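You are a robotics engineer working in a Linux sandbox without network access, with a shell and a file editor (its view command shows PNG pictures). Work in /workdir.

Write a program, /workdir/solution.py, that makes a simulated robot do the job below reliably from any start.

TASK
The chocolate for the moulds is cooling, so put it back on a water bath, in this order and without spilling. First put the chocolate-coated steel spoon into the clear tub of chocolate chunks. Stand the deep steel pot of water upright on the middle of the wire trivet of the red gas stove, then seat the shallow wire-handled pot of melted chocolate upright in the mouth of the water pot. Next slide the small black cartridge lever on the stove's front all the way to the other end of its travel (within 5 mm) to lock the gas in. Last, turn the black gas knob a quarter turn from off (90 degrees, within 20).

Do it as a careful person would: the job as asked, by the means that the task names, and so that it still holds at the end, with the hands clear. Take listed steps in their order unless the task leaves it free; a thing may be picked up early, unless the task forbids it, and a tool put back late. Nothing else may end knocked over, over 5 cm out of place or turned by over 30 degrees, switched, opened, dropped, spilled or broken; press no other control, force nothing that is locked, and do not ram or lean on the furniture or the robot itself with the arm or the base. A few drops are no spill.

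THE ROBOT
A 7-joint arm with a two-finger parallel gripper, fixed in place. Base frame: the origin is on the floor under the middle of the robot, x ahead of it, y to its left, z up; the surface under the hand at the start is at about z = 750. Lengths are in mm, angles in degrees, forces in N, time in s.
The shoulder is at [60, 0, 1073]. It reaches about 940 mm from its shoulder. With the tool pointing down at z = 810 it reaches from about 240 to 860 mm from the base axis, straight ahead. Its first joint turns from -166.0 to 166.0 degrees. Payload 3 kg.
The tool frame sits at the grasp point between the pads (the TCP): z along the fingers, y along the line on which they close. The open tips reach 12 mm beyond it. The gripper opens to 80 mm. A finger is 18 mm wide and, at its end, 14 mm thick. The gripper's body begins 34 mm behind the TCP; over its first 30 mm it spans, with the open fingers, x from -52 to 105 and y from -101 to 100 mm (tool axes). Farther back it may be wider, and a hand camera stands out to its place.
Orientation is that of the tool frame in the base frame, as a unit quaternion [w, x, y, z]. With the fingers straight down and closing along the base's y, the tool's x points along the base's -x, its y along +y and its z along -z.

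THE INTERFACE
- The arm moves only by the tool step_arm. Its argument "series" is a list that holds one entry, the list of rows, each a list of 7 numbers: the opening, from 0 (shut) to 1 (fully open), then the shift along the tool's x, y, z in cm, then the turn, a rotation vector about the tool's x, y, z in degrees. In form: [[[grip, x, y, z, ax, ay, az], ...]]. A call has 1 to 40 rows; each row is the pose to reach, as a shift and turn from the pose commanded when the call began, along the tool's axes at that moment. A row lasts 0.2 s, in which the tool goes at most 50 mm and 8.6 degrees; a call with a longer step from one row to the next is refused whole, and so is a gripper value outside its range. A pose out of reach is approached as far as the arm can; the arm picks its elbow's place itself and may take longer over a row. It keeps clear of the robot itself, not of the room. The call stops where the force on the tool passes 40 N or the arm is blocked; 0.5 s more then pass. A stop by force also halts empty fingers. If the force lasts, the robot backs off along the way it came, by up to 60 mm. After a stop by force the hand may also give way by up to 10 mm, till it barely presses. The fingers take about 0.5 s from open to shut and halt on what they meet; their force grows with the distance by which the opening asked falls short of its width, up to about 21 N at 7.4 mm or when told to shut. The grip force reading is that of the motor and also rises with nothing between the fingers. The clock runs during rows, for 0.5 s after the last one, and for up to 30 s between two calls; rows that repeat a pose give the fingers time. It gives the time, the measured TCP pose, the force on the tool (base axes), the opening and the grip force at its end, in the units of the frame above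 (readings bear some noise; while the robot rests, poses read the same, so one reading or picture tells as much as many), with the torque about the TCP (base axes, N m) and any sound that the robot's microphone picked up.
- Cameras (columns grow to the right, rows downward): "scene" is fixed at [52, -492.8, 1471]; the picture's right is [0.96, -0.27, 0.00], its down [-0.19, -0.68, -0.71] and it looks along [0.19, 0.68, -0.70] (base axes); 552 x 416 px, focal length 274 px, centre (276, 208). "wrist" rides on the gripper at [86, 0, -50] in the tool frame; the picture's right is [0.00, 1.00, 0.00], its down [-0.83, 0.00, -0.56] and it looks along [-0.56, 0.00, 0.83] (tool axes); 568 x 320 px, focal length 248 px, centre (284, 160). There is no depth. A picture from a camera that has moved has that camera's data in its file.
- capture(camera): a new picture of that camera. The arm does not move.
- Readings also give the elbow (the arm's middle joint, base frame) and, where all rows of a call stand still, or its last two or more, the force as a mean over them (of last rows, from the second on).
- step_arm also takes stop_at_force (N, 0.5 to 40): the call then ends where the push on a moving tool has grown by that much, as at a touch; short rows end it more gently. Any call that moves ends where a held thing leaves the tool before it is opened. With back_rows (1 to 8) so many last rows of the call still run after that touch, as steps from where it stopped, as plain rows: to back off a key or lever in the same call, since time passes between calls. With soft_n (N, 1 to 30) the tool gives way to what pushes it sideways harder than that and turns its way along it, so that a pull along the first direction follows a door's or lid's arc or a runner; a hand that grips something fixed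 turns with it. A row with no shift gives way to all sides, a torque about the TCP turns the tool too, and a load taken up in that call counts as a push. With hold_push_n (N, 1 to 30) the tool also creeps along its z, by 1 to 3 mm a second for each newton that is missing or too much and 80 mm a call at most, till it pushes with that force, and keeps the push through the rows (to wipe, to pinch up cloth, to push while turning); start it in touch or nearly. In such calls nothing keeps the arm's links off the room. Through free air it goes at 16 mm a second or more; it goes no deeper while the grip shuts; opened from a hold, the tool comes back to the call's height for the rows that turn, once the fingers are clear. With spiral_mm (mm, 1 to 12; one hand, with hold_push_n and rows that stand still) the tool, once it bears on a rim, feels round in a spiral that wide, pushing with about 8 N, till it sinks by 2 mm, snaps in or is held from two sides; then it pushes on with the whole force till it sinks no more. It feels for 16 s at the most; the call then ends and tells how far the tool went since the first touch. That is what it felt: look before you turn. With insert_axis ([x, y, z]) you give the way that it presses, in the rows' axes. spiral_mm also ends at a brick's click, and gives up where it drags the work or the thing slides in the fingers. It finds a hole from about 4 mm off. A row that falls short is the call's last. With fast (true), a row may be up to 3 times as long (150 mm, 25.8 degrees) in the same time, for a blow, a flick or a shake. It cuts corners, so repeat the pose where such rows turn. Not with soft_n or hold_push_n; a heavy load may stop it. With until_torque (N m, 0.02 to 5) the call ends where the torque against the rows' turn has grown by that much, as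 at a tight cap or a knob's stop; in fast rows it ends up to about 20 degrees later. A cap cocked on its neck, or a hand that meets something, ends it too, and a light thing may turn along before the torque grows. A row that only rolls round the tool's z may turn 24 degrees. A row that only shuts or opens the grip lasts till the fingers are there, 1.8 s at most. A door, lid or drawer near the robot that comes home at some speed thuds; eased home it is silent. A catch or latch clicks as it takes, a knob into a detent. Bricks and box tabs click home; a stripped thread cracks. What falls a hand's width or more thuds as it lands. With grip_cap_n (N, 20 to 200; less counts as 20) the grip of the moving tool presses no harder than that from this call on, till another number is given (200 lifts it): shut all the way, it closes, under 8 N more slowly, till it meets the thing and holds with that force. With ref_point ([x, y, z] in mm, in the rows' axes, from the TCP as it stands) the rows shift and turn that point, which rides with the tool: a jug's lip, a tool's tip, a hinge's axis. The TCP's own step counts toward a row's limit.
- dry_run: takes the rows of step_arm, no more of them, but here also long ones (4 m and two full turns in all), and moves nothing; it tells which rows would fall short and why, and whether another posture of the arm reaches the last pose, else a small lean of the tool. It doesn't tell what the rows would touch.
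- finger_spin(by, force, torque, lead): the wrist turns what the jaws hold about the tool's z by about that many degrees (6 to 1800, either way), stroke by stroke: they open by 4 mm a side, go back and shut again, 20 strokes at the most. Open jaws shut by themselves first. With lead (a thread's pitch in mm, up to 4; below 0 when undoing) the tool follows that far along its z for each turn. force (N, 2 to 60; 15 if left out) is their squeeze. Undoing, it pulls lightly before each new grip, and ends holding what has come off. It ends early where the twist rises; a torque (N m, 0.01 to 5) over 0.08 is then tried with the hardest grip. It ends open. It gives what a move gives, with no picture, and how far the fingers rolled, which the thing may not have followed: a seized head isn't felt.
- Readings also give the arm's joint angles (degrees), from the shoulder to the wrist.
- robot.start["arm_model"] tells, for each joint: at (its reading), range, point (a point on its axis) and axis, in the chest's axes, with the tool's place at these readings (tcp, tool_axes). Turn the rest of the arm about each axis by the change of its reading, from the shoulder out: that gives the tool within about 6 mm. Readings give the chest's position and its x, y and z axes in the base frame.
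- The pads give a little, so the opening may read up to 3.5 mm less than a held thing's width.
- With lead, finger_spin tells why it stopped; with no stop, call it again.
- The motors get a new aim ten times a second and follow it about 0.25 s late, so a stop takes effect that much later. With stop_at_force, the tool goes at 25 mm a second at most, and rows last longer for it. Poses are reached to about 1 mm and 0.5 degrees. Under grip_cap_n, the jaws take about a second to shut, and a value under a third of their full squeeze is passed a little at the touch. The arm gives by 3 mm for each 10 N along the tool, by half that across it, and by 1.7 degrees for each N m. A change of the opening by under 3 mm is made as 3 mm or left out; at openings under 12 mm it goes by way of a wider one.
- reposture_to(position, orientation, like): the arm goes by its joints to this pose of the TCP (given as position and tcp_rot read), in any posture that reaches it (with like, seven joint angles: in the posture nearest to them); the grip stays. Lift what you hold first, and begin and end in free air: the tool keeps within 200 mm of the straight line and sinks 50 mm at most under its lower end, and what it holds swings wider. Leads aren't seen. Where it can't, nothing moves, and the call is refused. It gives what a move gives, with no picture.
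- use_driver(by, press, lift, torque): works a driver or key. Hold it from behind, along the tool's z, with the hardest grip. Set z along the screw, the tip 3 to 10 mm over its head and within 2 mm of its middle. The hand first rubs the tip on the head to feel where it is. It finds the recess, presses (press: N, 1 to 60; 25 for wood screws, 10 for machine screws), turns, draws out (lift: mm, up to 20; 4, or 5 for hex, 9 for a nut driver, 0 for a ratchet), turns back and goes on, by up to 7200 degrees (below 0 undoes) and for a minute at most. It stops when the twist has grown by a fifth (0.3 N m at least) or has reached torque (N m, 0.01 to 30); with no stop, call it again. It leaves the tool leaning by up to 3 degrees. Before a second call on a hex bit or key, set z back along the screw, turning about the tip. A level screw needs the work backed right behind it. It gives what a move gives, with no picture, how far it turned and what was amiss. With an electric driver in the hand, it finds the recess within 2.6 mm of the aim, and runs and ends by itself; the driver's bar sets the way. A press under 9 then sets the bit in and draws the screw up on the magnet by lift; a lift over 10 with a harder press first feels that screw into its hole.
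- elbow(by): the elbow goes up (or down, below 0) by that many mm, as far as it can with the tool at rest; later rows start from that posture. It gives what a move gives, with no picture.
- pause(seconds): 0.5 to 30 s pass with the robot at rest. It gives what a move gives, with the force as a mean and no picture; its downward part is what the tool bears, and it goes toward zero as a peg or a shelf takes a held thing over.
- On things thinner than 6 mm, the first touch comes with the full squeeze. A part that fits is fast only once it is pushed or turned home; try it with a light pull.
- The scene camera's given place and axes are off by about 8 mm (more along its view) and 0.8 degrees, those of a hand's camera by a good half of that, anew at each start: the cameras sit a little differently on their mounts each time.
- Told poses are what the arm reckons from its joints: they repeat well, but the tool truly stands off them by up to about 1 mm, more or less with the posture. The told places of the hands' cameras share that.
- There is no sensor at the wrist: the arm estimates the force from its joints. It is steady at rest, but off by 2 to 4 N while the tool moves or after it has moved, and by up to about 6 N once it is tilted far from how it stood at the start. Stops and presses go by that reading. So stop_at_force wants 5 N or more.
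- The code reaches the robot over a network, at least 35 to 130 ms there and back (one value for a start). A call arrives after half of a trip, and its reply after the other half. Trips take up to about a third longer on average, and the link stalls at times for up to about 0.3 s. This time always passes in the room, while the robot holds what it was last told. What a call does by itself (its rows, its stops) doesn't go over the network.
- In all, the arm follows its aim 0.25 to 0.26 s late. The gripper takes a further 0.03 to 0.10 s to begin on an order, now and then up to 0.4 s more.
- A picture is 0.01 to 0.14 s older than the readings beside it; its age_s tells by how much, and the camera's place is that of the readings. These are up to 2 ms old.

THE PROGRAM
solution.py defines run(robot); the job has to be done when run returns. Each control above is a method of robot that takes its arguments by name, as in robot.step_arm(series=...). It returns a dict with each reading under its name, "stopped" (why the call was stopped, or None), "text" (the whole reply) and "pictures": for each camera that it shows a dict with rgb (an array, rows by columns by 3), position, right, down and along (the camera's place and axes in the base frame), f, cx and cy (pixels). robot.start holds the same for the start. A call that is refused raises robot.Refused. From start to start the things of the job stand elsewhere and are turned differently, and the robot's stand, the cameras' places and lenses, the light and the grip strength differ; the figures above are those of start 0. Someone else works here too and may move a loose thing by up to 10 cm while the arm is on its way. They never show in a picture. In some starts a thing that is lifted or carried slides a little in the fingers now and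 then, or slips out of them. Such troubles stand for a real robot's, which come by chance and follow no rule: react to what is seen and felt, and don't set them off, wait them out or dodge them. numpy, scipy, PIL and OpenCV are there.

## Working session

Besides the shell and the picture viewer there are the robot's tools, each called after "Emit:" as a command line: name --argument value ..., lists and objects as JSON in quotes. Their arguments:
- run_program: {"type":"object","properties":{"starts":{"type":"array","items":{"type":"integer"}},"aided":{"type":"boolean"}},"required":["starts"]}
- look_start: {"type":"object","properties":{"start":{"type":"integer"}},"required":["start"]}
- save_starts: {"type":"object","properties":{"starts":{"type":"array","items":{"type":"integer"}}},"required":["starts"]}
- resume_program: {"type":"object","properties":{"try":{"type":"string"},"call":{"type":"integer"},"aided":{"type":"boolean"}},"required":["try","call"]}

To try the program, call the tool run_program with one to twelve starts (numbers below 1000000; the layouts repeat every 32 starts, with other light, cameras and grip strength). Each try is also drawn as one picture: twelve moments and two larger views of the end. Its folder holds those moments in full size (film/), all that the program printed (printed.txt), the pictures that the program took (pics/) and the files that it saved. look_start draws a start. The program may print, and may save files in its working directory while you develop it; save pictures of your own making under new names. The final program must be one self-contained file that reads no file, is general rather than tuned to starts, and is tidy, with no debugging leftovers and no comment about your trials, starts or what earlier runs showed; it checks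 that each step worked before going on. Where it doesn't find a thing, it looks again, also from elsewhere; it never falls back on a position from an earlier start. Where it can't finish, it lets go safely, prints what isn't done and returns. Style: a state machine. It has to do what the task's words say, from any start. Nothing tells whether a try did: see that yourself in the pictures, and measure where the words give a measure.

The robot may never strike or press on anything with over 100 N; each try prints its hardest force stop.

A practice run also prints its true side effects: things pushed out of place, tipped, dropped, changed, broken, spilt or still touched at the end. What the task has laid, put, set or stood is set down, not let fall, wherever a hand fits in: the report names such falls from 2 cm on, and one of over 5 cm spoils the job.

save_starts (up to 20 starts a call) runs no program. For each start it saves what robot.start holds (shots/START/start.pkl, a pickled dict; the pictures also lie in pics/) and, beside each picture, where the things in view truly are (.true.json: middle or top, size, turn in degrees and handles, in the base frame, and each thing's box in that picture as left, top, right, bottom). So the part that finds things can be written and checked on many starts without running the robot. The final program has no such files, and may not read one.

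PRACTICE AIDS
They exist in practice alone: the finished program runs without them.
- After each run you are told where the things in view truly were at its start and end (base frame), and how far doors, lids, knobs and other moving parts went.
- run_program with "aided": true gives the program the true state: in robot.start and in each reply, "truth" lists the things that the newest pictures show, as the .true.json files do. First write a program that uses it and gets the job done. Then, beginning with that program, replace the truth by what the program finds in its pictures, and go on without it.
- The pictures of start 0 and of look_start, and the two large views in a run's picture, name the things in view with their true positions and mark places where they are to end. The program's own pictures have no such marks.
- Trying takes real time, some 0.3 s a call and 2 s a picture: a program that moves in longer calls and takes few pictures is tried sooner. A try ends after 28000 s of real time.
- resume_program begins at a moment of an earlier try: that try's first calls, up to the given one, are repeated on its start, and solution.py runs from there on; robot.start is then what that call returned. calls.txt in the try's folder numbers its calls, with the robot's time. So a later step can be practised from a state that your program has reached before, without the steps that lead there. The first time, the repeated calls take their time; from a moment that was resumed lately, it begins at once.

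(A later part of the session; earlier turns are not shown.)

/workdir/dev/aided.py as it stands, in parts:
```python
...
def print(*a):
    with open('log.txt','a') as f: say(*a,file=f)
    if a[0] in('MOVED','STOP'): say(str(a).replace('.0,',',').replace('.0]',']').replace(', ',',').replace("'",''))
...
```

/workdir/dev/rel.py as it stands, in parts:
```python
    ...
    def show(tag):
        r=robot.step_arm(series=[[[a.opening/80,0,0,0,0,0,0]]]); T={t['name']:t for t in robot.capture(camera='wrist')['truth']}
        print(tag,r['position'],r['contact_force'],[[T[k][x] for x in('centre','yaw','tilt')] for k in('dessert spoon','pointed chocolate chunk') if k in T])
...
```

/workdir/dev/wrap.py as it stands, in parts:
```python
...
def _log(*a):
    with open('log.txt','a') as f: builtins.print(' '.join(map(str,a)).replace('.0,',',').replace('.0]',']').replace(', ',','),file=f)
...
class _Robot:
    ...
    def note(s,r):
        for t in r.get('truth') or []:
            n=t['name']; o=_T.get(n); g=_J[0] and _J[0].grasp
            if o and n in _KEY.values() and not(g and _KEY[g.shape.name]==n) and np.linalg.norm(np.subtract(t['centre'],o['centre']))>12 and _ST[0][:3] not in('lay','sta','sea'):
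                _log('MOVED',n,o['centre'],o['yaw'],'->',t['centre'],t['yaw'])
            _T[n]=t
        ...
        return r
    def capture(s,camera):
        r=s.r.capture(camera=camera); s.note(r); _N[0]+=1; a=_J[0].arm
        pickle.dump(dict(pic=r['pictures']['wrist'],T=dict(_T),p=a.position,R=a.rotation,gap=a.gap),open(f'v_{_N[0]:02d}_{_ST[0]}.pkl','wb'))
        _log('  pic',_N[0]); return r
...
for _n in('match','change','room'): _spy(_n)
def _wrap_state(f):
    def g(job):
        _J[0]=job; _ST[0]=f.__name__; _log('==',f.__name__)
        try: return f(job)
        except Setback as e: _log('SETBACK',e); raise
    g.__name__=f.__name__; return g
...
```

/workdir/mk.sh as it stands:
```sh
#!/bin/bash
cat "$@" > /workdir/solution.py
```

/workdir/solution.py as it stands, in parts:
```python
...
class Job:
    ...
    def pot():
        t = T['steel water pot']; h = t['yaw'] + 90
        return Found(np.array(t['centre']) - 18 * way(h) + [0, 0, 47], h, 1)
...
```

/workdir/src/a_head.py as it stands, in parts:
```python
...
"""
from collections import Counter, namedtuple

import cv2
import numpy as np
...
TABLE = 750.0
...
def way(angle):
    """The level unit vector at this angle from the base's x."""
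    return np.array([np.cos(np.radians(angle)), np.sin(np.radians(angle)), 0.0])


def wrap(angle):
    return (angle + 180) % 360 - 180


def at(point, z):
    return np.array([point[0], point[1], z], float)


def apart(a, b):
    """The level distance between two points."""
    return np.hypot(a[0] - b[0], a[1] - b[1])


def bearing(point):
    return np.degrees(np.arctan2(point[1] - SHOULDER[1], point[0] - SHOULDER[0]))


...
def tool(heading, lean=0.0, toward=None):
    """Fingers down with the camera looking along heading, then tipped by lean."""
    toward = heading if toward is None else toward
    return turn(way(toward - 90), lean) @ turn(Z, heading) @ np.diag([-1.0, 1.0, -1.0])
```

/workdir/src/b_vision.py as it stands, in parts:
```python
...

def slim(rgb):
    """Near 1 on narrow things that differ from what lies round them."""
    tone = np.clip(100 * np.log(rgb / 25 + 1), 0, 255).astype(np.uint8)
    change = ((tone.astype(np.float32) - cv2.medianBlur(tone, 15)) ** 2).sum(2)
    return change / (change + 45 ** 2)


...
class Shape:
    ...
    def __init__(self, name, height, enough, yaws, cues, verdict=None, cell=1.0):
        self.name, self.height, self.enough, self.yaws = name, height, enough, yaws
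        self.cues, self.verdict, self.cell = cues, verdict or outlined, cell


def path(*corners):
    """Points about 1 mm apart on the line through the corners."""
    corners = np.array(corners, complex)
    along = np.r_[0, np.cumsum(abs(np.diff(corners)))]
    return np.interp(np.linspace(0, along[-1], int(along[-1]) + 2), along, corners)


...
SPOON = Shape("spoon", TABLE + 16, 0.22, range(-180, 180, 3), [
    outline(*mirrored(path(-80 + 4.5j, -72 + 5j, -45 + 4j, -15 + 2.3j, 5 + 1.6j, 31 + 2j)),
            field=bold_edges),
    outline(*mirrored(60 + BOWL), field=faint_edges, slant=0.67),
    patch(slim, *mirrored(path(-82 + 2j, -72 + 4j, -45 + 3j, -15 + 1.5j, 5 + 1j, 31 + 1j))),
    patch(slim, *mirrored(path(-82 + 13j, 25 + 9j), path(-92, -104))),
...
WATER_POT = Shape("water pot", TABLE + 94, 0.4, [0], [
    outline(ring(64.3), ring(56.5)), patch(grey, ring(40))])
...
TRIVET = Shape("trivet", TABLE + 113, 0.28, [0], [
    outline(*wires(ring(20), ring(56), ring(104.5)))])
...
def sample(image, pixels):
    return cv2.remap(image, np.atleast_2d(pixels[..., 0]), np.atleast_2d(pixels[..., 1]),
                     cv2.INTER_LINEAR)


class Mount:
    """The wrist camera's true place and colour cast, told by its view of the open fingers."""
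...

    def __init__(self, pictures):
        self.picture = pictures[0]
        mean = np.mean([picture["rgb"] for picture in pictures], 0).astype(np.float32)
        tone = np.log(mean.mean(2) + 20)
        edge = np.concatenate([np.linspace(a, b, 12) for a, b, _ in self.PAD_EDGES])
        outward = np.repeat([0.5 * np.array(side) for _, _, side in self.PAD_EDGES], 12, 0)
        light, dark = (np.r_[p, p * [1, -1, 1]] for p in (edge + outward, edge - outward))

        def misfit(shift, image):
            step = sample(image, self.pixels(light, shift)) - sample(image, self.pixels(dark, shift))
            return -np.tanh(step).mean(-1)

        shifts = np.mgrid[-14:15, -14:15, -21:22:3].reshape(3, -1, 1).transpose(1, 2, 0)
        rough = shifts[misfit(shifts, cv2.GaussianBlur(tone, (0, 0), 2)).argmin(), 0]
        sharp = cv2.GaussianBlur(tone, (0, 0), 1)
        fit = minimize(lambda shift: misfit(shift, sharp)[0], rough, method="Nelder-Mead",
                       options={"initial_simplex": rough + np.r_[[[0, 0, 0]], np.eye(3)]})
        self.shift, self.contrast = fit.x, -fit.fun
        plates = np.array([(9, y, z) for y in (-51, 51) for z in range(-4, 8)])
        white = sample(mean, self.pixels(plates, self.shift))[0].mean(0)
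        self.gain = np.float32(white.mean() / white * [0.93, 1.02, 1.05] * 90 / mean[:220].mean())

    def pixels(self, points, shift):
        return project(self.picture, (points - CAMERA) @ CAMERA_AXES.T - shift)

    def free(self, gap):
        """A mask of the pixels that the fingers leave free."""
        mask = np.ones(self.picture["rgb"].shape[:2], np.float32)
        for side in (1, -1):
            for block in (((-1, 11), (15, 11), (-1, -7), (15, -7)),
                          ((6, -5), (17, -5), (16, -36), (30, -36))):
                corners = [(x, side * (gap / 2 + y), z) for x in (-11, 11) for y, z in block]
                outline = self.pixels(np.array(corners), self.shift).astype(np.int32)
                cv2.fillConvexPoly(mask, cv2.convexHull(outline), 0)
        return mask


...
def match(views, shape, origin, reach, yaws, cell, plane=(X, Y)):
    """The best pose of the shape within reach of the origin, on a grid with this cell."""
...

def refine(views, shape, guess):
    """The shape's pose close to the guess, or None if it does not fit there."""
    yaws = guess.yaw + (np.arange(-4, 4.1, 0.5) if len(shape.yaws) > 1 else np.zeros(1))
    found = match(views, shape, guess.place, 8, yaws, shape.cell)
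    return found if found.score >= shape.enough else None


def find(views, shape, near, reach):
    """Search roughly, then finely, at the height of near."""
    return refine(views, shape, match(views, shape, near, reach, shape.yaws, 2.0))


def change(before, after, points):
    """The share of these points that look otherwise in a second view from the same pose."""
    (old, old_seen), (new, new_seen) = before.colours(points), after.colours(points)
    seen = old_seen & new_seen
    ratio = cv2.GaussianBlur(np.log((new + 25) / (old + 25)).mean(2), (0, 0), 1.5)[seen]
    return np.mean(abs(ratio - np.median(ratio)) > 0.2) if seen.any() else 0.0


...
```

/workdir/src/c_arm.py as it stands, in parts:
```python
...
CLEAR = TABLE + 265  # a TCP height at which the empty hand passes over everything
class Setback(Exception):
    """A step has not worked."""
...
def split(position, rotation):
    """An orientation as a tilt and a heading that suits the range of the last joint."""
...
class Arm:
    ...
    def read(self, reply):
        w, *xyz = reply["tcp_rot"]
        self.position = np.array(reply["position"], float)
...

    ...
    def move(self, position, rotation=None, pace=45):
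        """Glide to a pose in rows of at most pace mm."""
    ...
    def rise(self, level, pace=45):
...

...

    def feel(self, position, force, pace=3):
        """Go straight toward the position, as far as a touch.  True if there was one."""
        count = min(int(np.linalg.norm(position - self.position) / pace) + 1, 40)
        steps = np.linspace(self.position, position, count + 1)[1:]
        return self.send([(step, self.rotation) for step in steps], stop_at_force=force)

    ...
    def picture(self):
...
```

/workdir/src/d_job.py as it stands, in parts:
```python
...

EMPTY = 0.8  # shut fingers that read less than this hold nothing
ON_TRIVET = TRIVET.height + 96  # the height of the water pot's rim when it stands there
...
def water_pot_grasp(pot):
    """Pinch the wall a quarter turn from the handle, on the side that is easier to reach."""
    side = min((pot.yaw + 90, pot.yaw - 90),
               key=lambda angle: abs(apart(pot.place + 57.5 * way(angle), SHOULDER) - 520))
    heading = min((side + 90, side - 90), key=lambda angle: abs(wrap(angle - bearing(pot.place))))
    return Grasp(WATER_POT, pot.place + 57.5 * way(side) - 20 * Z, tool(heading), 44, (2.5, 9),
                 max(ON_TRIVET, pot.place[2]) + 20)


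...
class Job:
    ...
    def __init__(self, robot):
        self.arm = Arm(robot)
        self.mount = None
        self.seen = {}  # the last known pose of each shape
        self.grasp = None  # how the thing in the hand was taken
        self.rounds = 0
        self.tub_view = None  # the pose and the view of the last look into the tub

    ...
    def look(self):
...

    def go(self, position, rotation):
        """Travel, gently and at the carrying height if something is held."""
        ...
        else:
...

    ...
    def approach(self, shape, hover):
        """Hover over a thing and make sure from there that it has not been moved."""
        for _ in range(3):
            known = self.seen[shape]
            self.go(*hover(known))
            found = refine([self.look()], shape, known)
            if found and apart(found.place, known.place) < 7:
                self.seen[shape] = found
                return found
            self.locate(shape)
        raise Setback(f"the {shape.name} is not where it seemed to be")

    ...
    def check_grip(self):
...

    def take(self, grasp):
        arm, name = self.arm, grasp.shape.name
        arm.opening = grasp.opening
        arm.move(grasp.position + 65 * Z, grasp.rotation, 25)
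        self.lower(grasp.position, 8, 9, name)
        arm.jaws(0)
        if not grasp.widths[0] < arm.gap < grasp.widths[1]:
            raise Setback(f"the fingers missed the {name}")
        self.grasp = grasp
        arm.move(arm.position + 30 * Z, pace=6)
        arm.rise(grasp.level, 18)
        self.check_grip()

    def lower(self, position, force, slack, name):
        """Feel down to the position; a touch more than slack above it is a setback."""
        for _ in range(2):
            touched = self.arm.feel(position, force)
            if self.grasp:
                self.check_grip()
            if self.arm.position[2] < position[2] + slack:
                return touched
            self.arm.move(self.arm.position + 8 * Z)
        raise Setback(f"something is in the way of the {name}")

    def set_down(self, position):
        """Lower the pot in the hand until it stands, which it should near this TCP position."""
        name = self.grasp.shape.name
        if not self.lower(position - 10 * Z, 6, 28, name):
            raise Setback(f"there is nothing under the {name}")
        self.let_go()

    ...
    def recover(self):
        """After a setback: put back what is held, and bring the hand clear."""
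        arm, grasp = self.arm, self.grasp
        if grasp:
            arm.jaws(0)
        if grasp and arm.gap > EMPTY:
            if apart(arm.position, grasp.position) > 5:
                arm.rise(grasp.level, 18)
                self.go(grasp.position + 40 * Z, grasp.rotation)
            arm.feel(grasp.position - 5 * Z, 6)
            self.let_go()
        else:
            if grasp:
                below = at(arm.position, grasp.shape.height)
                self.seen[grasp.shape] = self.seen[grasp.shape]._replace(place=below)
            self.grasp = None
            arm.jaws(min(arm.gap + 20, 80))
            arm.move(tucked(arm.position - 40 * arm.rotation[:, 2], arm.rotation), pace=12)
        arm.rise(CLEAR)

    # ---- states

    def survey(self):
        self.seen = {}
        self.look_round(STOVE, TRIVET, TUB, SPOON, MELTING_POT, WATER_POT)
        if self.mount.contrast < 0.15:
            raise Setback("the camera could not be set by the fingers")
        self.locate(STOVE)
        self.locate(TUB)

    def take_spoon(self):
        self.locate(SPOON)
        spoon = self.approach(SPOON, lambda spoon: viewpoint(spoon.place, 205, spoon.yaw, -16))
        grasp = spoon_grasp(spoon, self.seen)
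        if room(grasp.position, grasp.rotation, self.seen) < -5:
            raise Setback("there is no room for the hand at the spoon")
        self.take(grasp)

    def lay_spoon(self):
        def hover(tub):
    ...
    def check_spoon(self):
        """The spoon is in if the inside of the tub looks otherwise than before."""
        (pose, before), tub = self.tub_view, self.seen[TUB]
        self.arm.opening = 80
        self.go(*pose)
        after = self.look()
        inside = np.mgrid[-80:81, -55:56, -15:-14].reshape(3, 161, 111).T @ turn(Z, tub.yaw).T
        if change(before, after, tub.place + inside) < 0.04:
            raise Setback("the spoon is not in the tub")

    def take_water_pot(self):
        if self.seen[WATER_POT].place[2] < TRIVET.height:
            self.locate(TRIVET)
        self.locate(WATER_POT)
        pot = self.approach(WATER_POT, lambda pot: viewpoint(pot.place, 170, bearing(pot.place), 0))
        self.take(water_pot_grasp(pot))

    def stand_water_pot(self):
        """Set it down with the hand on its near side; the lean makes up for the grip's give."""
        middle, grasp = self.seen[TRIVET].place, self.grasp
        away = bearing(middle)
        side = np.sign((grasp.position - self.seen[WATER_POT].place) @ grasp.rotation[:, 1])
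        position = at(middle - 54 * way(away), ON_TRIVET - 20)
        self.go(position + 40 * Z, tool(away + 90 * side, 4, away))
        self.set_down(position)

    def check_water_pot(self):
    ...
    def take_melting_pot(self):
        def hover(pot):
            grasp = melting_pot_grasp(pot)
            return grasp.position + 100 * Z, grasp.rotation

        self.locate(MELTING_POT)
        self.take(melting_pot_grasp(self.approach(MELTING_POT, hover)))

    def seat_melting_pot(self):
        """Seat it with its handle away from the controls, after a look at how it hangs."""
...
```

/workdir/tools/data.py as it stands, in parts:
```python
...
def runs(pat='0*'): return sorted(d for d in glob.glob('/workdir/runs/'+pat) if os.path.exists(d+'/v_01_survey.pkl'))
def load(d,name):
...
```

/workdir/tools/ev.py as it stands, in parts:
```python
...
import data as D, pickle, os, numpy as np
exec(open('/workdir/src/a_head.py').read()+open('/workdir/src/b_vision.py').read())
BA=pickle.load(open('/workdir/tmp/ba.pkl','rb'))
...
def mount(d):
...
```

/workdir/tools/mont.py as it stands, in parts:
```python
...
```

```bash
cd /workdir && cp -r src tmp/src_v1 && python3 - <<'EOF'
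import re
def sub(f,a,b):
    s=open(f).read(); assert s.count(a)==1,(f,a,s.count(a)); open(f,'w').write(s.replace(a,b))
V,A,J='src/b_vision.py','src/c_arm.py','src/d_job.py'
s=open(V).read()
i=s.index("    def __init__(self, pictures):"); j=s.index("        plates = np.array(")
s=s[:i]+'''    def __init__(self, pictures):
        self.picture = pictures[0]
        mean = np.mean([picture["rgb"] for picture in pictures], 0).astype(np.float32)
        shifts = np.mgrid[-14:15, -14:15, -21:22:3].reshape(3, -1, 1).transpose(1, 2, 0)
        rough = shifts[self.contrast(brightness(mean, 2), shifts).argmax(), 0]
        sharp = brightness(mean, 1)
        fit = minimize(lambda shift: -self.contrast(sharp, shift)[0], rough, method="Nelder-Mead",
                       options={"initial_simplex": rough + np.r_[[[0, 0, 0]], np.eye(3)]})
        self.shift, self.quality = fit.x, -fit.fun
'''+s[j:]
open(V,'w').write(s)
sub(V,'''    def free(self, gap):
''','''    def contrast(self, image, shift, gap=80, sides=(1, -1)):
        """How clearly the edges of the pads on these sides show."""
        edge = np.concatenate([np.linspace(a, b, 12) for a, b, _ in self.PAD_EDGES])
        outward = np.repeat([0.5 * np.array(side) for _, _, side in self.PAD_EDGES], 12, 0)
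        light, dark = (np.concatenate([(line + (gap / 2 - 40) * Y) * [1, side, 1] for side in sides])
                       for line in (edge + outward, edge - outward))
        step = sample(image, self.pixels(light, shift)) - sample(image, self.pixels(dark, shift))
        return np.tanh(step).mean(-1)

    def shows_finger(self, picture, gap, side):
        return self.contrast(brightness(picture["rgb"], 1), self.shift, gap, [side])[0] > 0.1

    def free(self, gap):
''')
sub(V,'''def slim(rgb):''','''def brightness(rgb, blur):
    return cv2.GaussianBlur(np.log(np.float32(rgb).mean(2) + 20), (0, 0), blur)


def slim(rgb):''')
sub(V,'''def refine(views, shape, guess):
    """The shape's pose close to the guess, or None if it does not fit there."""
    yaws = guess.yaw + (np.arange(-4, 4.1, 0.5) if len(shape.yaws) > 1 else np.zeros(1))
    found = match(views, shape, guess.place, 8, yaws, shape.cell)
    return found if found.score >= shape.enough else None


def find(views, shape, near, reach):
    """Search roughly, then finely, at the height of near."""
    return refine(views, shape, match(views, shape, near, reach, shape.yaws, 2.0))
''','''def refine(views, shape, guess, reach):
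    """The best pose on the shape's own grid that is turned much as the guess."""
    yaws = guess.yaw + (np.arange(-4, 4.1, 0.5) if len(shape.yaws) > 1 else np.zeros(1))
    return match(views, shape, guess.place, reach, yaws, shape.cell)


def find(views, shape, near, reach):
    """Search roughly, then finely, at the height of near.  None if nothing fits."""
    found = refine(views, shape, match(views, shape, near, reach, shape.yaws, 2.0), 8)
    return found if found.score >= shape.enough else None
''')
sub(A,'''    def feel(self''','''    def unwind(self):
        """Bring the empty hand high over the middle, with the elbow in its usual place."""
        self.rise(TABLE + 320)
        with suppress(self.robot.Refused):
            self.read(self.robot.reposture_to(position=[350, 0, TABLE + 400], orientation=[0, 0, 1, 0],
                                              like=[0, -43, 0, 144, 0, 79, 0]))

    def feel(self''')
sub('src/a_head.py','from collections import Counter, namedtuple\n','from collections import Counter, namedtuple\nfrom contextlib import suppress\n')
sub(J,'''            found = refine([self.look()], shape, known)
            if found and apart(found.place, known.place) < 7:''','''            found = refine([self.look()], shape, known, 40)
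            if found.score > 0.7 * shape.enough and apart(found.place, known.place) < 7:''')
sub(J,'''    """Pinch the wall a quarter turn from the handle, on the side that is easier to reach."""''','''    """Pinch the wall deep down, a quarter turn from the handle, on the side that is easier to reach."""''')
sub(J,'''pot.place + 57.5 * way(side) - 20 * Z, tool(heading), 44, (2.5, 9),
                 max(ON_TRIVET, pot.place[2]) + 20)''','''pot.place + 57.5 * way(side) - WALL * Z, tool(heading), 44, (2.5, 9),
                 ON_TRIVET - WALL + 45)''')
sub(J,'''BULK = ''','''WALL = 30  # how far under the rim the water pot is pinched
BULK = ''')
sub(J,'''        self.grasp = grasp
        arm.move(arm.position + 30 * Z, pace=6)
        arm.rise(grasp.level, 18)
        self.check_grip()
''','''        self.grasp = grasp

    def lift(self):
        self.arm.move(self.arm.position + 30 * Z, pace=6)
        self.arm.rise(self.grasp.level, 18)
        self.check_grip()

    def inner_side(self):
        """Which finger is inside the water pot, as a sign along the tool's y."""
        return np.sign((self.seen[WATER_POT].place - self.grasp.position) @ self.grasp.rotation[:, 1])

    def lift_water_pot(self):
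        """Lift it under watch: if its wall no longer hides the inner finger, it has slid."""
        arm, grasp = self.arm, self.grasp
        for level in np.arange(grasp.position[2], grasp.level, 10) + 10:
            arm.move(at(grasp.position, level), pace=5)
            self.check_grip()
            if self.mount.shows_finger(arm.picture(), arm.gap, self.inner_side()):
                raise Setback("the water pot is sliding out of the fingers")
''')
sub(J,'''    def set_down(self, position):
        """Lower the pot in the hand until it stands, which it should near this TCP position."""
        name = self.grasp.shape.name
        if not self.lower(position - 10 * Z, 6, 28, name):''','''    def set_down(self, position, slack):
        """Lower the pot in the hand until it stands, which it should near this TCP position."""
        name = self.grasp.shape.name
        if not self.lower(position - 10 * Z, 6, slack + 10, name):''')
sub(J,'''            arm.feel(grasp.position - 5 * Z, 6)''','''            arm.feel(grasp.position - 5 * Z, 9)''')
sub(J,'''        arm.rise(CLEAR)

    # ---- states''','''        arm.unwind()

    # ---- states''')
sub(J,'''        self.seen = {}
        self.look_round''','''        self.seen = {}
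        self.arm.unwind()
        self.look_round''')
sub(J,"self.mount.contrast < 0.15","self.mount.quality < 0.15")
sub(J,'''        self.take(grasp)
''','''        self.take(grasp)
        self.lift()
''')
sub(J,'''        self.take(water_pot_grasp(pot))
''','''        self.take(water_pot_grasp(pot))
        self.lift_water_pot()
''')
sub(J,'''        middle, grasp = self.seen[TRIVET].place, self.grasp
        away = bearing(middle)
        side = np.sign((grasp.position - self.seen[WATER_POT].place) @ grasp.rotation[:, 1])
        position = at(middle - 54 * way(away), ON_TRIVET - 20)
        self.go(position + 40 * Z, tool(away + 90 * side, 4, away))
        self.set_down(position)''','''        middle = self.seen[TRIVET].place
        away = bearing(middle)
        position = at(middle - 54 * way(away), ON_TRIVET - WALL)
        self.go(at(position, self.grasp.level), tool(away - 90 * self.inner_side(), 4, away))
        self.set_down(position, WALL + 8)''')
sub(J,'''hover)))
''','''hover)))
        self.lift()
''')
sub(J,'''        self.set_down(position)
''','''        self.set_down(position, 18)
''')
EOF
python3 - <<'EOF'
s=open('/workdir/dev/wrap.py').read()
s=s.replace("    def capture(s,camera):","""    def reposture_to(s,**kw):
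        r=s.r.reposture_to(**kw); s.note(r); _log('  repo t',r['clock'],r['position'],[round(x) for x in r['joint angles']],r['stopped'] or ''); return r
    def capture(s,camera):""")
s=s.replace("def _wrap_state","""_sf=Mount.shows_finger
def _sf2(s,picture,gap,side):
    _log('    finger %.2f'%s.contrast(brightness(picture["rgb"], 1), s.shift, gap, [side])[0]); return _sf(s,picture,gap,side)
Mount.shows_finger=_sf2
def _wrap_state""")
open('/workdir/dev/wrap.py','w').write(s)
EOF
cat > tmp/t20.py <<'EOF'
exec(open('/workdir/tools/ev.py').read())
for d in D.runs('022*'):
    m=mount(d); print(d,m.shift.round(1),m.quality)
    for v in D.load(d,'held'):
        print(round(v['T']['steel water pot']['centre'][2]-v['p'][2]),[round(float(m.contrast(brightness(v['pic']['rgb'],1),m.shift,v['gap'],[s])[0]),2) for s in (1,-1)],end=' ')
    print()
EOF
python3 tmp/t20.py; ./mk.sh src/*.py dev/wrap.py; python3 -m pyflakes solution.py 2>/dev/null | head
```

```text
/workdir/runs/022_start3005 [ 1.9 -2.5  5.3] 0.3384043276309967
-17 [-0.01, 0.3] -19 [-0.01, 0.34] -19 [-0.0, 0.32] -19 [0.0, 0.36] -28 [-0.01, 0.34] -27 [-0.01, 0.33] -37 [0.09, 0.33] -36 [0.09, 0.31] -44 [0.13, 0.34] -43 [0.13, 0.33] -55 [0.25, 0.3] -55 [0.25, 0.29] 
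/workdir/runs/022_start3006 [ 2.4 -1.5 -7. ] 0.2649681270122528
-18 [0.29, 0.0] -21 [0.33, -0.0] -21 [0.3, -0.0] -21 [0.31, 0.0] -28 [0.31, -0.02] -28 [0.32, -0.01] -38 [0.23, 0.25] -38 [0.25, 0.26] -45 [0.28, 0.36] -46 [0.35, 0.37] -54 [0.33, 0.44] -55 [0.32, 0.44] 
```

```bash
cd /workdir && sed -i 's/\[side\])\[0\] > 0.1$/[side])[0] > 0.08/' src/b_vision.py && grep -n "0.08$" src/b_vision.py; ./mk.sh src/*.py dev/wrap.py; cat > tools/sum.py <<'EOF'
import sys,glob,re,os
for d in sorted(glob.glob('/workdir/runs/'+sys.argv[1]+'*')):
    L=open(d+'/log.txt').read().split('\n') if os.path.exists(d+'/log.txt') else []
    fing=[float(l.split()[1]) for l in L if l.startswith('    finger')]
    q=[eval(re.search(r' q (\[.*?\])',l)[1]) for l in L if l.startswith('  step')]
    print(os.path.basename(d),'finger max',max(fing or [0]),'q1',min(x[0] for x in q),max(x[0] for x in q),'q3',min(x[2] for x in q),max(x[2] for x in q),'q4',max(x[3] for x in q),'|',open(d+'/printed.txt').read().strip().replace('\n',' / ')[:400],[l for l in L if 'MOVED' in l][:2])
EOF
```

```text
207:        return self.contrast(brightness(picture["rgb"], 1), self.shift, gap, [side])[0] > 0.08
```

Emit:
run_program --starts '[2026,2044,2045,3001,3007,3008]' --aided true

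```text
start 2026: the program ran to its end; ended at 269 s after 144 calls; force stops 0; side effects: none; picture: runs/023_start2026/film.png
truly, at the start (base frame, mm): dessert spoon middle [678.0, -151.0, 764.0], turned -89.0 degrees; chocolate chunk tub middle [894.0, 95.0, 794.0], turned -85.0 degrees; steel water pot middle [303.0, -172.0, 797.0], turned -4.0 degrees; stove trivet top [856.0, -249.0, 865.0], turned -90.0 degrees; melting pot middle [639.0, 142.0, 784.0], turned -100.0 degrees; water bath top [302.0, -191.0, 790.0], turned 18.0 degrees; cartridge lever middle [719.0, -413.0, 818.0], slid to 0.0 (shut 0.0, open 34.0); gas knob middle [719.0, -357.0, 798.0], turned to 0.0 degrees (shut 0.0, open 170.0)
truly, at the end (base frame, mm): dessert spoon middle [889.0, 97.0, 825.0], turned -96.0 degrees; chocolate chunk tub middle [894.0, 95.0, 794.0], turned -85.0 degrees; steel water pot middle [856.0, -264.0, 912.0], turned 161.0 degrees; stove trivet top [856.0, -249.0, 865.0], turned -90.0 degrees; melting pot middle [828.0, -225.0, 947.0], turned -120.0 degrees; water bath top [862.0, -246.0, 905.0], turned -177.0 degrees; cartridge lever middle [719.0, -413.0, 784.0], slid to 34.0 (shut 0.0, open 34.0); gas knob middle [719.0, -357.0, 798.0], turned to 90.4 degrees (shut 0.0, open 170.0); chopping board middle [658.0, -325.0, 754.0], turned -93.0 degrees; cartridge cover middle [866.0, -410.0, 832.0], turned to -0.0 degrees (shut 0.0, open 100.0); foil wrapper middle [718.0, -577.0, 751.0], its own corners [[668.0, -569.0, 751.0], [697.0, -622.0, 751.0], [767.0, -585.0, 750.0], [739.0, -532.0, 751.0]], 100% lying open; wire trivet middle [862.0, -241.0, 853.0], turned -90.0 degrees; foil wrapper middle [721.0, -583.0, 751.0], its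 own corners [[671.0, -587.0, 751.0], [710.0, -632.0, 751.0], [771.0, -580.0, 751.0], [731.0, -534.0, 751.0]], 100% lying open; foil wrapper middle [724.0, -585.0, 751.0], its own corners [[674.0, -583.0, 751.0], [708.0, -632.0, 751.0], [774.0, -588.0, 751.0], [740.0, -538.0, 751.0]], 100% lying open; portable gas stove middle [860.0, -278.0, 806.0], turned -91.0 degrees; gas cartridge middle [874.0, -400.0, 803.0], turned -91.0 degrees
truly, parts that move: cartridge lever slides from 0 (shut) to 34 (open) mm: 0 at the start, 0 to 34 on the way, 34 at the end; gas knob turns from 0 (shut) to 170 (open) degrees: 0 at the start, 0 to 90.4 on the way, 90.4 at the end; cartridge cover turns from 0 (shut) to 100 (open) degrees: -0 at the start, -0 to -0 on the way, -0 at the end
Done.

start 2044: the program ran to its end; ended at 270 s after 145 calls; force stops 0; side effects: none; picture: runs/023_start2044/film.png
truly, at the start (base frame, mm): dessert spoon middle [628.0, 49.0, 764.0], turned -89.0 degrees; chocolate chunk tub middle [844.0, 295.0, 794.0], turned -85.0 degrees; steel water pot middle [330.0, -138.0, 797.0], turned -31.0 degrees; stove trivet top [806.0, -49.0, 865.0], turned -90.0 degrees; melting pot middle [589.0, 342.0, 784.0], turned -100.0 degrees; water bath top [320.0, -154.0, 790.0], turned -9.0 degrees; cartridge lever middle [669.0, -213.0, 818.0], slid to 0.0 (shut 0.0, open 34.0); gas knob middle [669.0, -157.0, 798.0], turned to 0.0 degrees (shut 0.0, open 170.0)
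truly, at the end (base frame, mm): dessert spoon middle [843.0, 299.0, 825.0], turned -99.0 degrees; chocolate chunk tub middle [844.0, 295.0, 794.0], turned -85.0 degrees; steel water pot middle [811.0, -66.0, 912.0], turned -176.0 degrees; melting pot middle [774.0, -28.0, 947.0], turned -119.0 degrees; cartridge lever middle [669.0, -213.0, 784.0], slid to 34.0 (shut 0.0, open 34.0); gas knob middle [669.0, -157.0, 798.0], turned to 90.2 degrees (shut 0.0, open 170.0); chopping board middle [608.0, -125.0, 754.0], turned -93.0 degrees; cartridge cover middle [816.0, -210.0, 832.0], turned to -0.0 degrees (shut 0.0, open 100.0); foil wrapper middle [668.0, -377.0, 751.0], its own corners [[619.0, -369.0, 751.0], [647.0, -422.0, 751.0], [717.0, -385.0, 750.0], [689.0, -332.0, 751.0]], 100% lying open; wire trivet middle [812.0, -41.0, 853.0], turned -90.0 degrees; foil wrapper middle [671.0, -383.0, 751.0], its own corners [[621.0, -387.0, 751.0], [660.0, -432.0, 751.0], [721.0, -380.0, 751.0], [681.0, -334.0, 751.0]], 100% lying open; foil wrapper middle [674.0, -385.0, 751.0], its own corners [[624.0, -383.0, 751.0], [658.0, -432.0, 751.0], [724.0, -388.0, 751.0], [690.0, -338.0, 751.0]], 100% lying open; portable gas stove middle [810.0, -78.0, 806.0], turned -91.0 degrees; gas cartridge middle [824.0, -200.0, 803.0], turned 89.0 degrees; label sheet middle [703.0, -416.0, 750.0], its own corners [[501.0, -272.0, 750.0], [507.0, -569.0, 751.0], [905.0, -560.0, 750.0], [899.0, -264.0, 750.0]], 100% lying open; filled mould middle [588.0, 175.0, 753.0], turned 2.0 degrees
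truly, parts that move: cartridge lever slides from 0 (shut) to 34 (open) mm: 0 at the start, 0 to 34 on the way, 34 at the end; gas knob turns from 0 (shut) to 170 (open) degrees: 0 at the start, 0 to 90.2 on the way, 90.2 at the end; cartridge cover turns from 0 (shut) to 100 (open) degrees: -0 at the start, -0 to -0 on the way, -0 at the end
Done.

start 2045: the program ran to its end; ended at 295 s after 155 calls; force stops 0; side effects: none; picture: runs/023_start2045/film.png
truly, at the start (base frame, mm): dessert spoon middle [628.0, -201.0, 764.0], turned -89.0 degrees; chocolate chunk tub middle [844.0, 46.0, 794.0], turned -84.0 degrees; steel water pot middle [331.0, -393.0, 797.0], turned 46.0 degrees; stove trivet top [806.0, -299.0, 865.0], turned -90.0 degrees; melting pot middle [588.0, 93.0, 784.0], turned -100.0 degrees; water bath top [344.0, -406.0, 790.0], turned 68.0 degrees; cartridge lever middle [669.0, -463.0, 818.0], slid to 0.0 (shut 0.0, open 34.0); gas knob middle [669.0, -407.0, 798.0], turned to 0.0 degrees (shut 0.0, open 170.0); filled mould middle [589.0, -75.0, 753.0], turned 2.0 degrees
truly, at the end (base frame, mm): dessert spoon middle [616.0, -195.0, 764.0], turned -68.0 degrees; chocolate chunk tub middle [844.0, 45.0, 794.0], turned -84.0 degrees; steel water pot middle [821.0, -280.0, 912.0], turned -24.0 degrees; stove trivet top [806.0, -299.0, 865.0], turned -90.0 degrees; melting pot middle [781.0, -278.0, 946.0], turned -120.0 degrees; cartridge lever middle [669.0, -463.0, 784.0], slid to 34.0 (shut 0.0, open 34.0); gas knob middle [669.0, -407.0, 798.0], turned to 90.0 degrees (shut 0.0, open 170.0); chopping board middle [608.0, -375.0, 754.0], turned -93.0 degrees; cartridge cover middle [816.0, -460.0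, 832.0], turned to -0.0 degrees (shut 0.0, open 100.0); foil wrapper middle [668.0, -627.0, 751.0], its own corners [[619.0, -619.0, 751.0], [647.0, -672.0, 751.0], [717.0, -635.0, 750.0], [689.0, -582.0, 751.0]], 100% lying open; wire trivet middle [812.0, -290.0, 853.0], turned -90.0 degrees; foil wrapper middle [671.0, -633.0, 751.0], its own corners [[621.0, -637.0, 751.0], [661.0, -682.0, 751.0], [721.0, -629.0, 751.0], [681.0, -584.0, 751.0]], 100% lying open; foil wrapper middle [674.0, -635.0, 751.0], its own corners [[624.0, -633.0, 751.0], [658.0, -682.0, 751.0], [724.0, -637.0, 751.0], [690.0, -588.0, 751.0]], 100% lying open; portable gas stove middle [810.0, -327.0, 806.0], turned -91.0 degrees; gas cartridge middle [824.0, -450.0, 803.0], turned -91.0 degrees; label sheet middle [703.0, -666.0, 750.0], its own corners [[501.0, -522.0, 750.0], [507.0, -819.0, 751.0], [905.0, -810.0, 750.0], [899.0, -513.0, 750.0]], 100% lying open
truly, parts that move: cartridge lever slides from 0 (shut) to 34 (open) mm: 0 at the start, 0 to 34 on the way, 34 at the end; gas knob turns from 0 (shut) to 170 (open) degrees: 0 at the start, 0 to 90 on the way, 90 at the end; cartridge cover turns from 0 (shut) to 100 (open) degrees: -0 at the start, -0 to -0 on the way, -0 at the end
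lay_spoon: something is in the way of the spoon
Done.

start 3001: the program ran to its end; ended at 254 s after 143 calls; force stops 0; side effects: none; picture: runs/023_start3001/film.png
truly, at the start (base frame, mm): dessert spoon middle [628.0, -1.0, 764.0], turned -89.0 degrees; chocolate chunk tub middle [844.0, 246.0, 794.0], turned -84.0 degrees; steel water pot middle [385.0, -316.0, 797.0], turned 64.0 degrees; stove trivet top [806.0, -99.0, 865.0], turned -90.0 degrees; melting pot middle [588.0, 293.0, 784.0], turned -100.0 degrees; water bath top [402.0, -324.0, 790.0], turned 86.0 degrees; cartridge lever middle [669.0, -263.0, 818.0], slid to 0.0 (shut 0.0, open 34.0); gas knob middle [669.0, -207.0, 798.0], turned to 0.0 degrees (shut 0.0, open 170.0)
truly, at the end (base frame, mm): dessert spoon middle [839.0, 249.0, 825.0], turned -96.0 degrees; chocolate chunk tub middle [844.0, 246.0, 794.0], turned -84.0 degrees; steel water pot middle [814.0, -77.0, 912.0], turned -5.0 degrees; stove trivet top [806.0, -99.0, 865.0], turned -90.0 degrees; melting pot middle [779.0, -76.0, 946.0], turned -120.0 degrees; cartridge lever middle [669.0, -263.0, 784.0], slid to 34.0 (shut 0.0, open 34.0); gas knob middle [669.0, -207.0, 798.0], turned to 90.2 degrees (shut 0.0, open 170.0); chopping board middle [608.0, -175.0, 754.0], turned -93.0 degrees; cartridge cover middle [816.0, -260.0, 832.0], turned to -0.0 degrees (shut 0.0, open 100.0); foil wrapper middle [668.0, -427.0, 751.0], its own corners [[619.0, -419.0, 751.0], [647.0, -472.0, 751.0], [717.0, -435.0, 750.0], [689.0, -382.0, 751.0]], 100% lying open; wire trivet middle [812.0, -90.0, 853.0], turned -90.0 degrees; foil wrapper middle [671.0, -433.0, 751.0], its own corners [[621.0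, -437.0, 751.0], [661.0, -482.0, 751.0], [721.0, -429.0, 751.0], [681.0, -384.0, 751.0]], 100% lying open; foil wrapper middle [674.0, -435.0, 751.0], its own corners [[624.0, -433.0, 751.0], [658.0, -482.0, 751.0], [724.0, -437.0, 751.0], [690.0, -388.0, 751.0]], 100% lying open; portable gas stove middle [810.0, -127.0, 806.0], turned -91.0 degrees; label sheet middle [703.0, -466.0, 750.0], its own corners [[501.0, -322.0, 750.0], [507.0, -619.0, 751.0], [905.0, -610.0, 750.0], [899.0, -313.0, 750.0]], 100% lying open; filled mould middle [588.0, 125.0, 753.0], turned 2.0 degrees
truly, parts that move: cartridge lever slides from 0 (shut) to 34 (open) mm: 0 at the start, 0 to 34 on the way, 34 at the end; gas knob turns from 0 (shut) to 170 (open) degrees: 0 at the start, 0 to 90.2 on the way, 90.2 at the end; cartridge cover turns from 0 (shut) to 100 (open) degrees: -0 at the start, -0 to -0 on the way, -0 at the end
Done.

start 3007: the program ran to its end; ended at 269 s after 145 calls; force stops 0; side effects: none; picture: runs/023_start3007/film.png
truly, at the start (base frame, mm): dessert spoon middle [628.0, -201.0, 764.0], turned -89.0 degrees; chocolate chunk tub middle [844.0, 46.0, 794.0], turned -84.0 degrees; steel water pot middle [399.0, -164.0, 797.0], turned -9.0 degrees; stove trivet top [806.0, -299.0, 865.0], turned -90.0 degrees; melting pot middle [588.0, 93.0, 784.0], turned -100.0 degrees; water bath top [396.0, -182.0, 790.0], turned 13.0 degrees; cartridge lever middle [669.0, -463.0, 818.0], slid to 0.0 (shut 0.0, open 34.0); gas knob middle [669.0, -407.0, 798.0], turned to 0.0 degrees (shut 0.0, open 170.0)
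truly, at the end (base frame, mm): dessert spoon middle [840.0, 48.0, 825.0], turned -96.0 degrees; chocolate chunk tub middle [844.0, 46.0, 794.0], turned -85.0 degrees; steel water pot middle [806.0, -315.0, 912.0], turned 159.0 degrees; stove trivet top [806.0, -299.0, 865.0], turned -90.0 degrees; melting pot middle [778.0, -280.0, 947.0], turned -119.0 degrees; cartridge lever middle [669.0, -463.0, 784.0], slid to 34.0 (shut 0.0, open 34.0); gas knob middle [669.0, -407.0, 798.0], turned to 90.4 degrees (shut 0.0, open 170.0); chopping board middle [608.0, -375.0, 754.0], turned -93.0 degrees; cartridge cover middle [816.0, -460.0, 832.0], turned to -0.0 degrees (shut 0.0, open 100.0); foil wrapper middle [668.0, -627.0, 751.0], its own corners [[619.0, -619.0, 751.0], [647.0, -672.0, 751.0], [717.0, -635.0, 750.0], [689.0, -582.0, 751.0]], 100% lying open; wire trivet middle [812.0, -290.0, 853.0], turned -90.0 degrees; foil wrapper middle [671.0, -633.0, 751.0], its own corners [[621.0, -637.0, 751.0], [661.0, -682.0, 751.0], [721.0, -629.0, 751.0], [681.0, -584.0, 751.0]], 100% lying open; foil wrapper middle [674.0, -635.0, 751.0], its own corners [[624.0, -633.0, 751.0], [658.0, -682.0, 751.0], [724.0, -637.0, 751.0], [690.0, -588.0, 751.0]], 100% lying open; portable gas stove middle [810.0, -327.0, 806.0], turned -91.0 degrees; gas cartridge middle [824.0, -450.0, 803.0], turned -91.0 degrees; label sheet middle [703.0, -666.0, 750.0], its own corners [[501.0, -522.0, 750.0], [507.0, -819.0, 751.0], [905.0, -810.0, 750.0], [899.0, -513.0, 750.0]], 100% lying open
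truly, parts that move: cartridge lever slides from 0 (shut) to 34 (open) mm: 0 at the start, 0 to 34 on the way, 34 at the end; gas knob turns from 0 (shut) to 170 (open) degrees: 0 at the start, 0 to 90.4 on the way, 90.4 at the end; cartridge cover turns from 0 (shut) to 100 (open) degrees: -0 at the start, -0 to -0 on the way, -0 at the end
Done.

start 3008: the program ran to its end; ended at 267 s after 144 calls; force stops 0; side effects: none; picture: runs/023_start3008/film.png
truly, at the start (base frame, mm): dessert spoon middle [628.0, 99.0, 764.0], turned -89.0 degrees; chocolate chunk tub middle [844.0, 346.0, 794.0], turned -84.0 degrees; steel water pot middle [349.0, -246.0, 797.0], turned 167.0 degrees; stove trivet top [806.0, 1.0, 865.0], turned -90.0 degrees; melting pot middle [588.0, 393.0, 784.0], turned -100.0 degrees; water bath top [353.0, -228.0, 790.0], turned -171.0 degrees; cartridge lever middle [669.0, -163.0, 818.0], slid to 0.0 (shut 0.0, open 34.0); gas knob middle [669.0, -107.0, 798.0], turned to 0.0 degrees (shut 0.0, open 170.0); filled mould middle [589.0, 225.0, 753.0], turned 2.0 degrees
truly, at the end (base frame, mm): dessert spoon middle [840.0, 348.0, 825.0], turned -96.0 degrees; chocolate chunk tub middle [844.0, 346.0, 794.0], turned -85.0 degrees; steel water pot middle [813.0, 22.0, 912.0], turned 0.0 degrees; stove trivet top [806.0, 1.0, 865.0], turned -90.0 degrees; melting pot middle [780.0, 23.0, 946.0], turned -120.0 degrees; cartridge lever middle [669.0, -163.0, 784.0], slid to 34.0 (shut 0.0, open 34.0); gas knob middle [669.0, -107.0, 798.0], turned to 89.8 degrees (shut 0.0, open 170.0); chopping board middle [608.0, -75.0, 754.0], turned -93.0 degrees; cartridge cover middle [816.0, -160.0, 832.0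], turned to -0.0 degrees (shut 0.0, open 100.0); foil wrapper middle [668.0, -327.0, 751.0], its own corners [[619.0, -319.0, 751.0], [647.0, -372.0, 751.0], [717.0, -335.0, 750.0], [689.0, -282.0, 751.0]], 100% lying open; wire trivet middle [812.0, 10.0, 853.0], turned -90.0 degrees; foil wrapper middle [671.0, -333.0, 751.0], its own corners [[621.0, -337.0, 751.0], [661.0, -382.0, 751.0], [721.0, -329.0, 751.0], [681.0, -284.0, 751.0]], 100% lying open; foil wrapper middle [674.0, -335.0, 751.0], its own corners [[624.0, -333.0, 751.0], [658.0, -382.0, 751.0], [724.0, -337.0, 751.0], [690.0, -288.0, 751.0]], 100% lying open; portable gas stove middle [810.0, -27.0, 806.0], turned -91.0 degrees; label sheet middle [703.0, -366.0, 750.0], its own corners [[501.0, -222.0, 750.0], [507.0, -519.0, 751.0], [905.0, -510.0, 750.0], [899.0, -213.0, 750.0]], 100% lying open; filled mould middle [583.0, 224.0, 753.0], turned -1.0 degrees
truly, parts that move: cartridge lever slides from 0 (shut) to 34 (open) mm: 0 at the start, 0 to 34 on the way, 34 at the end; gas knob turns from 0 (shut) to 170 (open) degrees: 0 at the start, 0 to 89.9 on the way, 89.8 at the end; cartridge cover turns from 0 (shut) to 100 (open) degrees: -0 at the start, -0 to -0 on the way, -0 at the end
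Done.
```

```bash
cd /workdir && python3 tools/sum.py 023; sed -n '/== take_spoon/,/== take_water_pot/p' runs/023_start2045/log.txt | cut -c1-210; ls runs/023_start2045/v_0[89]* runs/023_start2045/v_1[0-5]*; python3 tools/mont.py tmp/m.png 2 1.1 1 runs/023_start2045/v_{09,12,13,14}_*.pkl
```

```text
023_start2026 finger max 0.01 q1 -55 13 q3 -17 38 q4 172 | Done. []
023_start2044 finger max 0.01 q1 -45 21 q3 -22 36 q4 173 | Done. []
023_start2045 finger max -0.0 q1 -94 13 q3 -34 72 q4 151 | lay_spoon: something is in the way of the spoon / Done. []
023_start3001 finger max -0.0 q1 -50 18 q3 -15 37 q4 148 | Done. []
023_start3007 finger max -0.0 q1 -70 13 q3 -32 47 q4 160 | Done. []
023_start3008 finger max -0.01 q1 -32 34 q3 -35 27 q4 162 | Done. []
== take_spoon
  step 2  t 43.2 [802.2,28.8,1014.8] f [-0.3,0,-1.3] gap 79.9 q [0,43,5,62,-5,79,-21]  
  step 16  t 47.1 [623.1,-194.6,1016] f [0.5,0.4,-1.1] gap 79.9 q [-13,20,-9,98,8,78,17]  
  step 3  t 48.3 [623.6,-193.8,932.2] f [-0.1,-1,-1.2] gap 79.9 q [-13,26,-8,102,10,68,15]  
  pic 10
  step 11  t 51.3 [620.7,-199.8,931.5] f [0.5,-0.4,-1.6] gap 79.9 q [-14,25,-5,103,-4,67,-19]  
  pic 11
    match spoon 2 reach 130 [628,-200,766] 93.0 0.32
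    match spoon 2 reach 8 [630,-200,766] 93.5 0.33
  step 22  t 56.9 [629.6,-195.2,889.3] f [-0.3,1.2,-0.4] gap 79.9 q [-19,22,3,119,-28,37,-88]  
  pic 12
    match spoon 1 reach 40 [628,-202,766] 91.5 0.40
    room -36.8
    room -11.27
    room -46.616
    room 8.519
    room -46.388
    room 8.519
  step 12  t 60.2 [626.8,-222.3,838.9] f [-0.4,0.7,0.1] gap 25.8 q [-53,32,28,130,-12,-3,-112]  
  step 22 8 t 65.2 [627.3,-221.6,773.9] f [-0.9,1.1,0.8] gap 25.8 q [-46,41,21,126,-13,-10,-112]  
  step 5  t 67.1 [627.3,-221.6,774.3] f [-0.6,0.9,1.7] gap 1.7 q [-46,41,20,126,-13,-10,-112]  
  step 8  t 69.3 [627.1,-222.1,803.7] f [-0.7,-1,-1.5] gap 1.4 q [-50,37,24,128,-14,-6,-111]  ([621,-198,798],-79,63)
  step 13  t 72.5 [626.9,-221.2,945.9] f [-0.6,-0.8,-2.6] gap 1.0 q [-70,20,47,132,-4,10,-116]  ([629,-197,924],-93,69)
== lay_spoon
  step 22  t 77.6 [822.9,-0,947.3] f [-1.5,0.7,-1.5] gap 1.0 q [-3,36,4,94,-29,26,-45]  ([835,21,925],-117,68)
  pic 13
    match tub 1 reach 40 [843,46,837] 96.0 0.59
  step 6  t 79.7 [833.6,28.3,888.8] f [-0.8,0,-0.7] gap 1.0 q [1,43,2,90,-31,24,-40]  ([846,50,867],-116,69)
  step 16 5 t 82.4 [833.4,27.5,865.9] f [-0.9,0.6,-0.3] gap 1.0 q [1,45,1,90,-31,22,-40] stopped in row 11: the force on the tool changed by as much as was ask ([845,51,847],-113,67)
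  step 2  t 83.4 [833.4,27.4,874.6] f [-0.3,0.4,-1.7] gap 1.0 q [1,44,1,90,-31,22,-40]  ([845,51,856],-113,67)
  step 11 5 t 85.2 [833.7,28.5,865] f [-0.5,0.2,0.3] gap 1.0 q [1,46,1,90,-31,22,-39] stopped in row 6: the force on the tool changed by as much as was aske ([845,52,846],-113,67)
  step 2  t 86.2 [832.6,28,873.4] f [-0.9,0.5,-1.5] gap 1.0 q [1,44,1,90,-31,22,-40]  ([844,52,855],-113,67)
SETBACK something is in the way of the spoon
  step 5  t 87.8 [832.6,28,873.1] f [-0.9,0.5,-1.5] gap 1.0 q [1,44,1,90,-31,22,-40]  ([844,52,854],-113,67)
  step 7  t 89.8 [832.8,28.2,945] f [-0.6,1.4,-2.6] gap 1.0 q [-1,38,4,91,-28,28,-44]  ([844,52,926],-113,67)
  step 24  t 95.3 [627.8,-221.6,947.3] f [-0.3,1.5,-0.9] gap 1.0 q [-68,19,45,132,-3,10,-116]  ([628,-195,928],-89,67)
  step 10  t 98.0 [627.4,-224,815.7] f [-1.1,-2.3,2.3] gap 1.0 q [-51,36,25,129,-12,-6,-112]  ([627,-197,798],-89,67)
  step 16 9 t 101.9 [627.7,-220.8,773.9] f [-0.1,-0.8,1.2] gap 1.0 q [-48,42,22,126,-13,-9,-112] stopped in row 16: the force on the tool changed by as much as was ask ([621,-193,769],-77,62)
  step 5  t 103.8 [626.5,-220.5,773.8] f [-0.5,0.4,-0.5] gap 13.9 q [-47,41,21,126,-13,-9,-112]  ([618,-194,765],-70,1)
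  step 9  t 106.2 [626.4,-220.8,838.3] f [-0.7,1,-1.8] gap 13.9 q [-54,32,28,130,-13,-3,-111]  
  step 9  t 108.6 [626.7,-220.7,1070.2] f [-1.1,0.6,-2.1] gap 13.9 q [-94,2,72,127,20,28,-130]  
  repo t 112.5 [349.7,0.1,1150.2] [0,-50,0,150,0,81,0] 
== check_spoon
  step 17  t 116.5 [802.2,29.8,1013.7] f [0.2,-0.1,0.3] gap 79.9 q [2,43,0,62,-2,79,-23]  
  step 2  t 117.5 [803.2,29.3,997.8] f [0.4,0.2,-0.3] gap 79.9 q [2,44,0,64,-2,76,-22]  
  pic 14
    change 0.156
== take_water_pot
runs/023_start2045/v_08_survey.pkl
runs/023_start2045/v_09_survey.pkl
runs/023_start2045/v_10_take_spoon.pkl
runs/023_start2045/v_11_take_spoon.pkl
runs/023_start2045/v_12_take_spoon.pkl
runs/023_start2045/v_13_lay_spoon.pkl
runs/023_start2045/v_14_check_spoon.pkl
runs/023_start2045/v_15_take_water_pot.pkl
```

View /workdir/tmp/m.png

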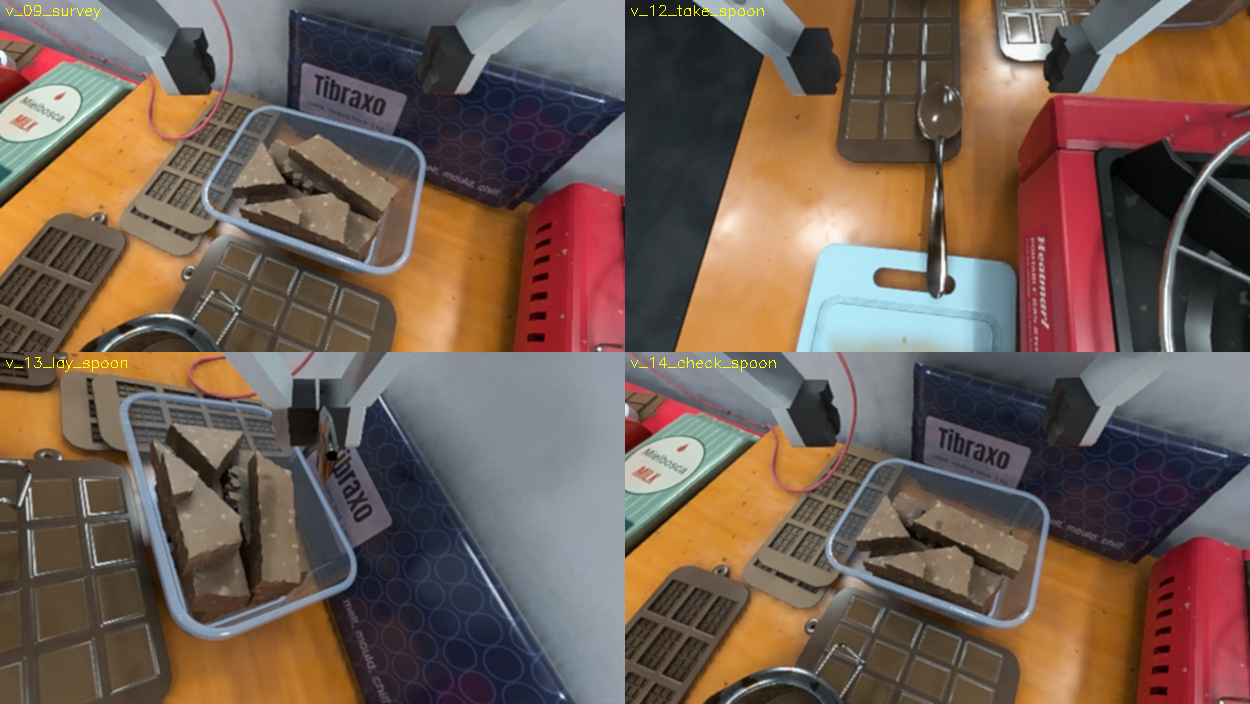

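```bash
cd /workdir && cat runs/0{14,17,23}_*/log.txt | grep -o "gap [0-3]\.[0-9]" | sort | uniq -c | tr '\n' ';'; echo; grep -h "left the tool" runs/017_start2042/log.txt | head -1 | cut -c1-50; python3 - <<'EOF'
def sub(f,a,b):
    s=open(f).read(); assert s.count(a)==1,(f,a,s.count(a)); open(f,'w').write(s.replace(a,b))
J='src/d_job.py'
sub(J,"EMPTY = 0.8 ","EMPTY = 0.3 ")
sub(J,'''        """The spoon is in if the inside of the tub looks otherwise than before."""''','''        """The spoon is in if it left the hand at the tub, whose inside now looks otherwise."""''')
sub(J,'''        after = self.look()
''','''        after = self.look()
        self.tub_view = pose, after
''')
sub(J,'''        if change(before, after, tub.place + inside) < 0.04:
''','''        if apart(self.seen[SPOON].place, tub.place) > 130 or change(before, after, tub.place + inside) < 0.04:
''')
EOF
python3 tools/mont.py tmp/m.png 3 0.8 1 runs/023_*/v_14_*.pkl
```

```text
     66 gap 0.0;     12 gap 1.0;      9 gap 1.3;     12 gap 1.4;     15 gap 1.6;     20 gap 1.7;     12 gap 1.8;      1 gap 3.1;      2 gap 3.4;      2 gap 3.6;
  step 11  t 123.7 [410.5,-447.8,925.3] f [-0.4,0.
```

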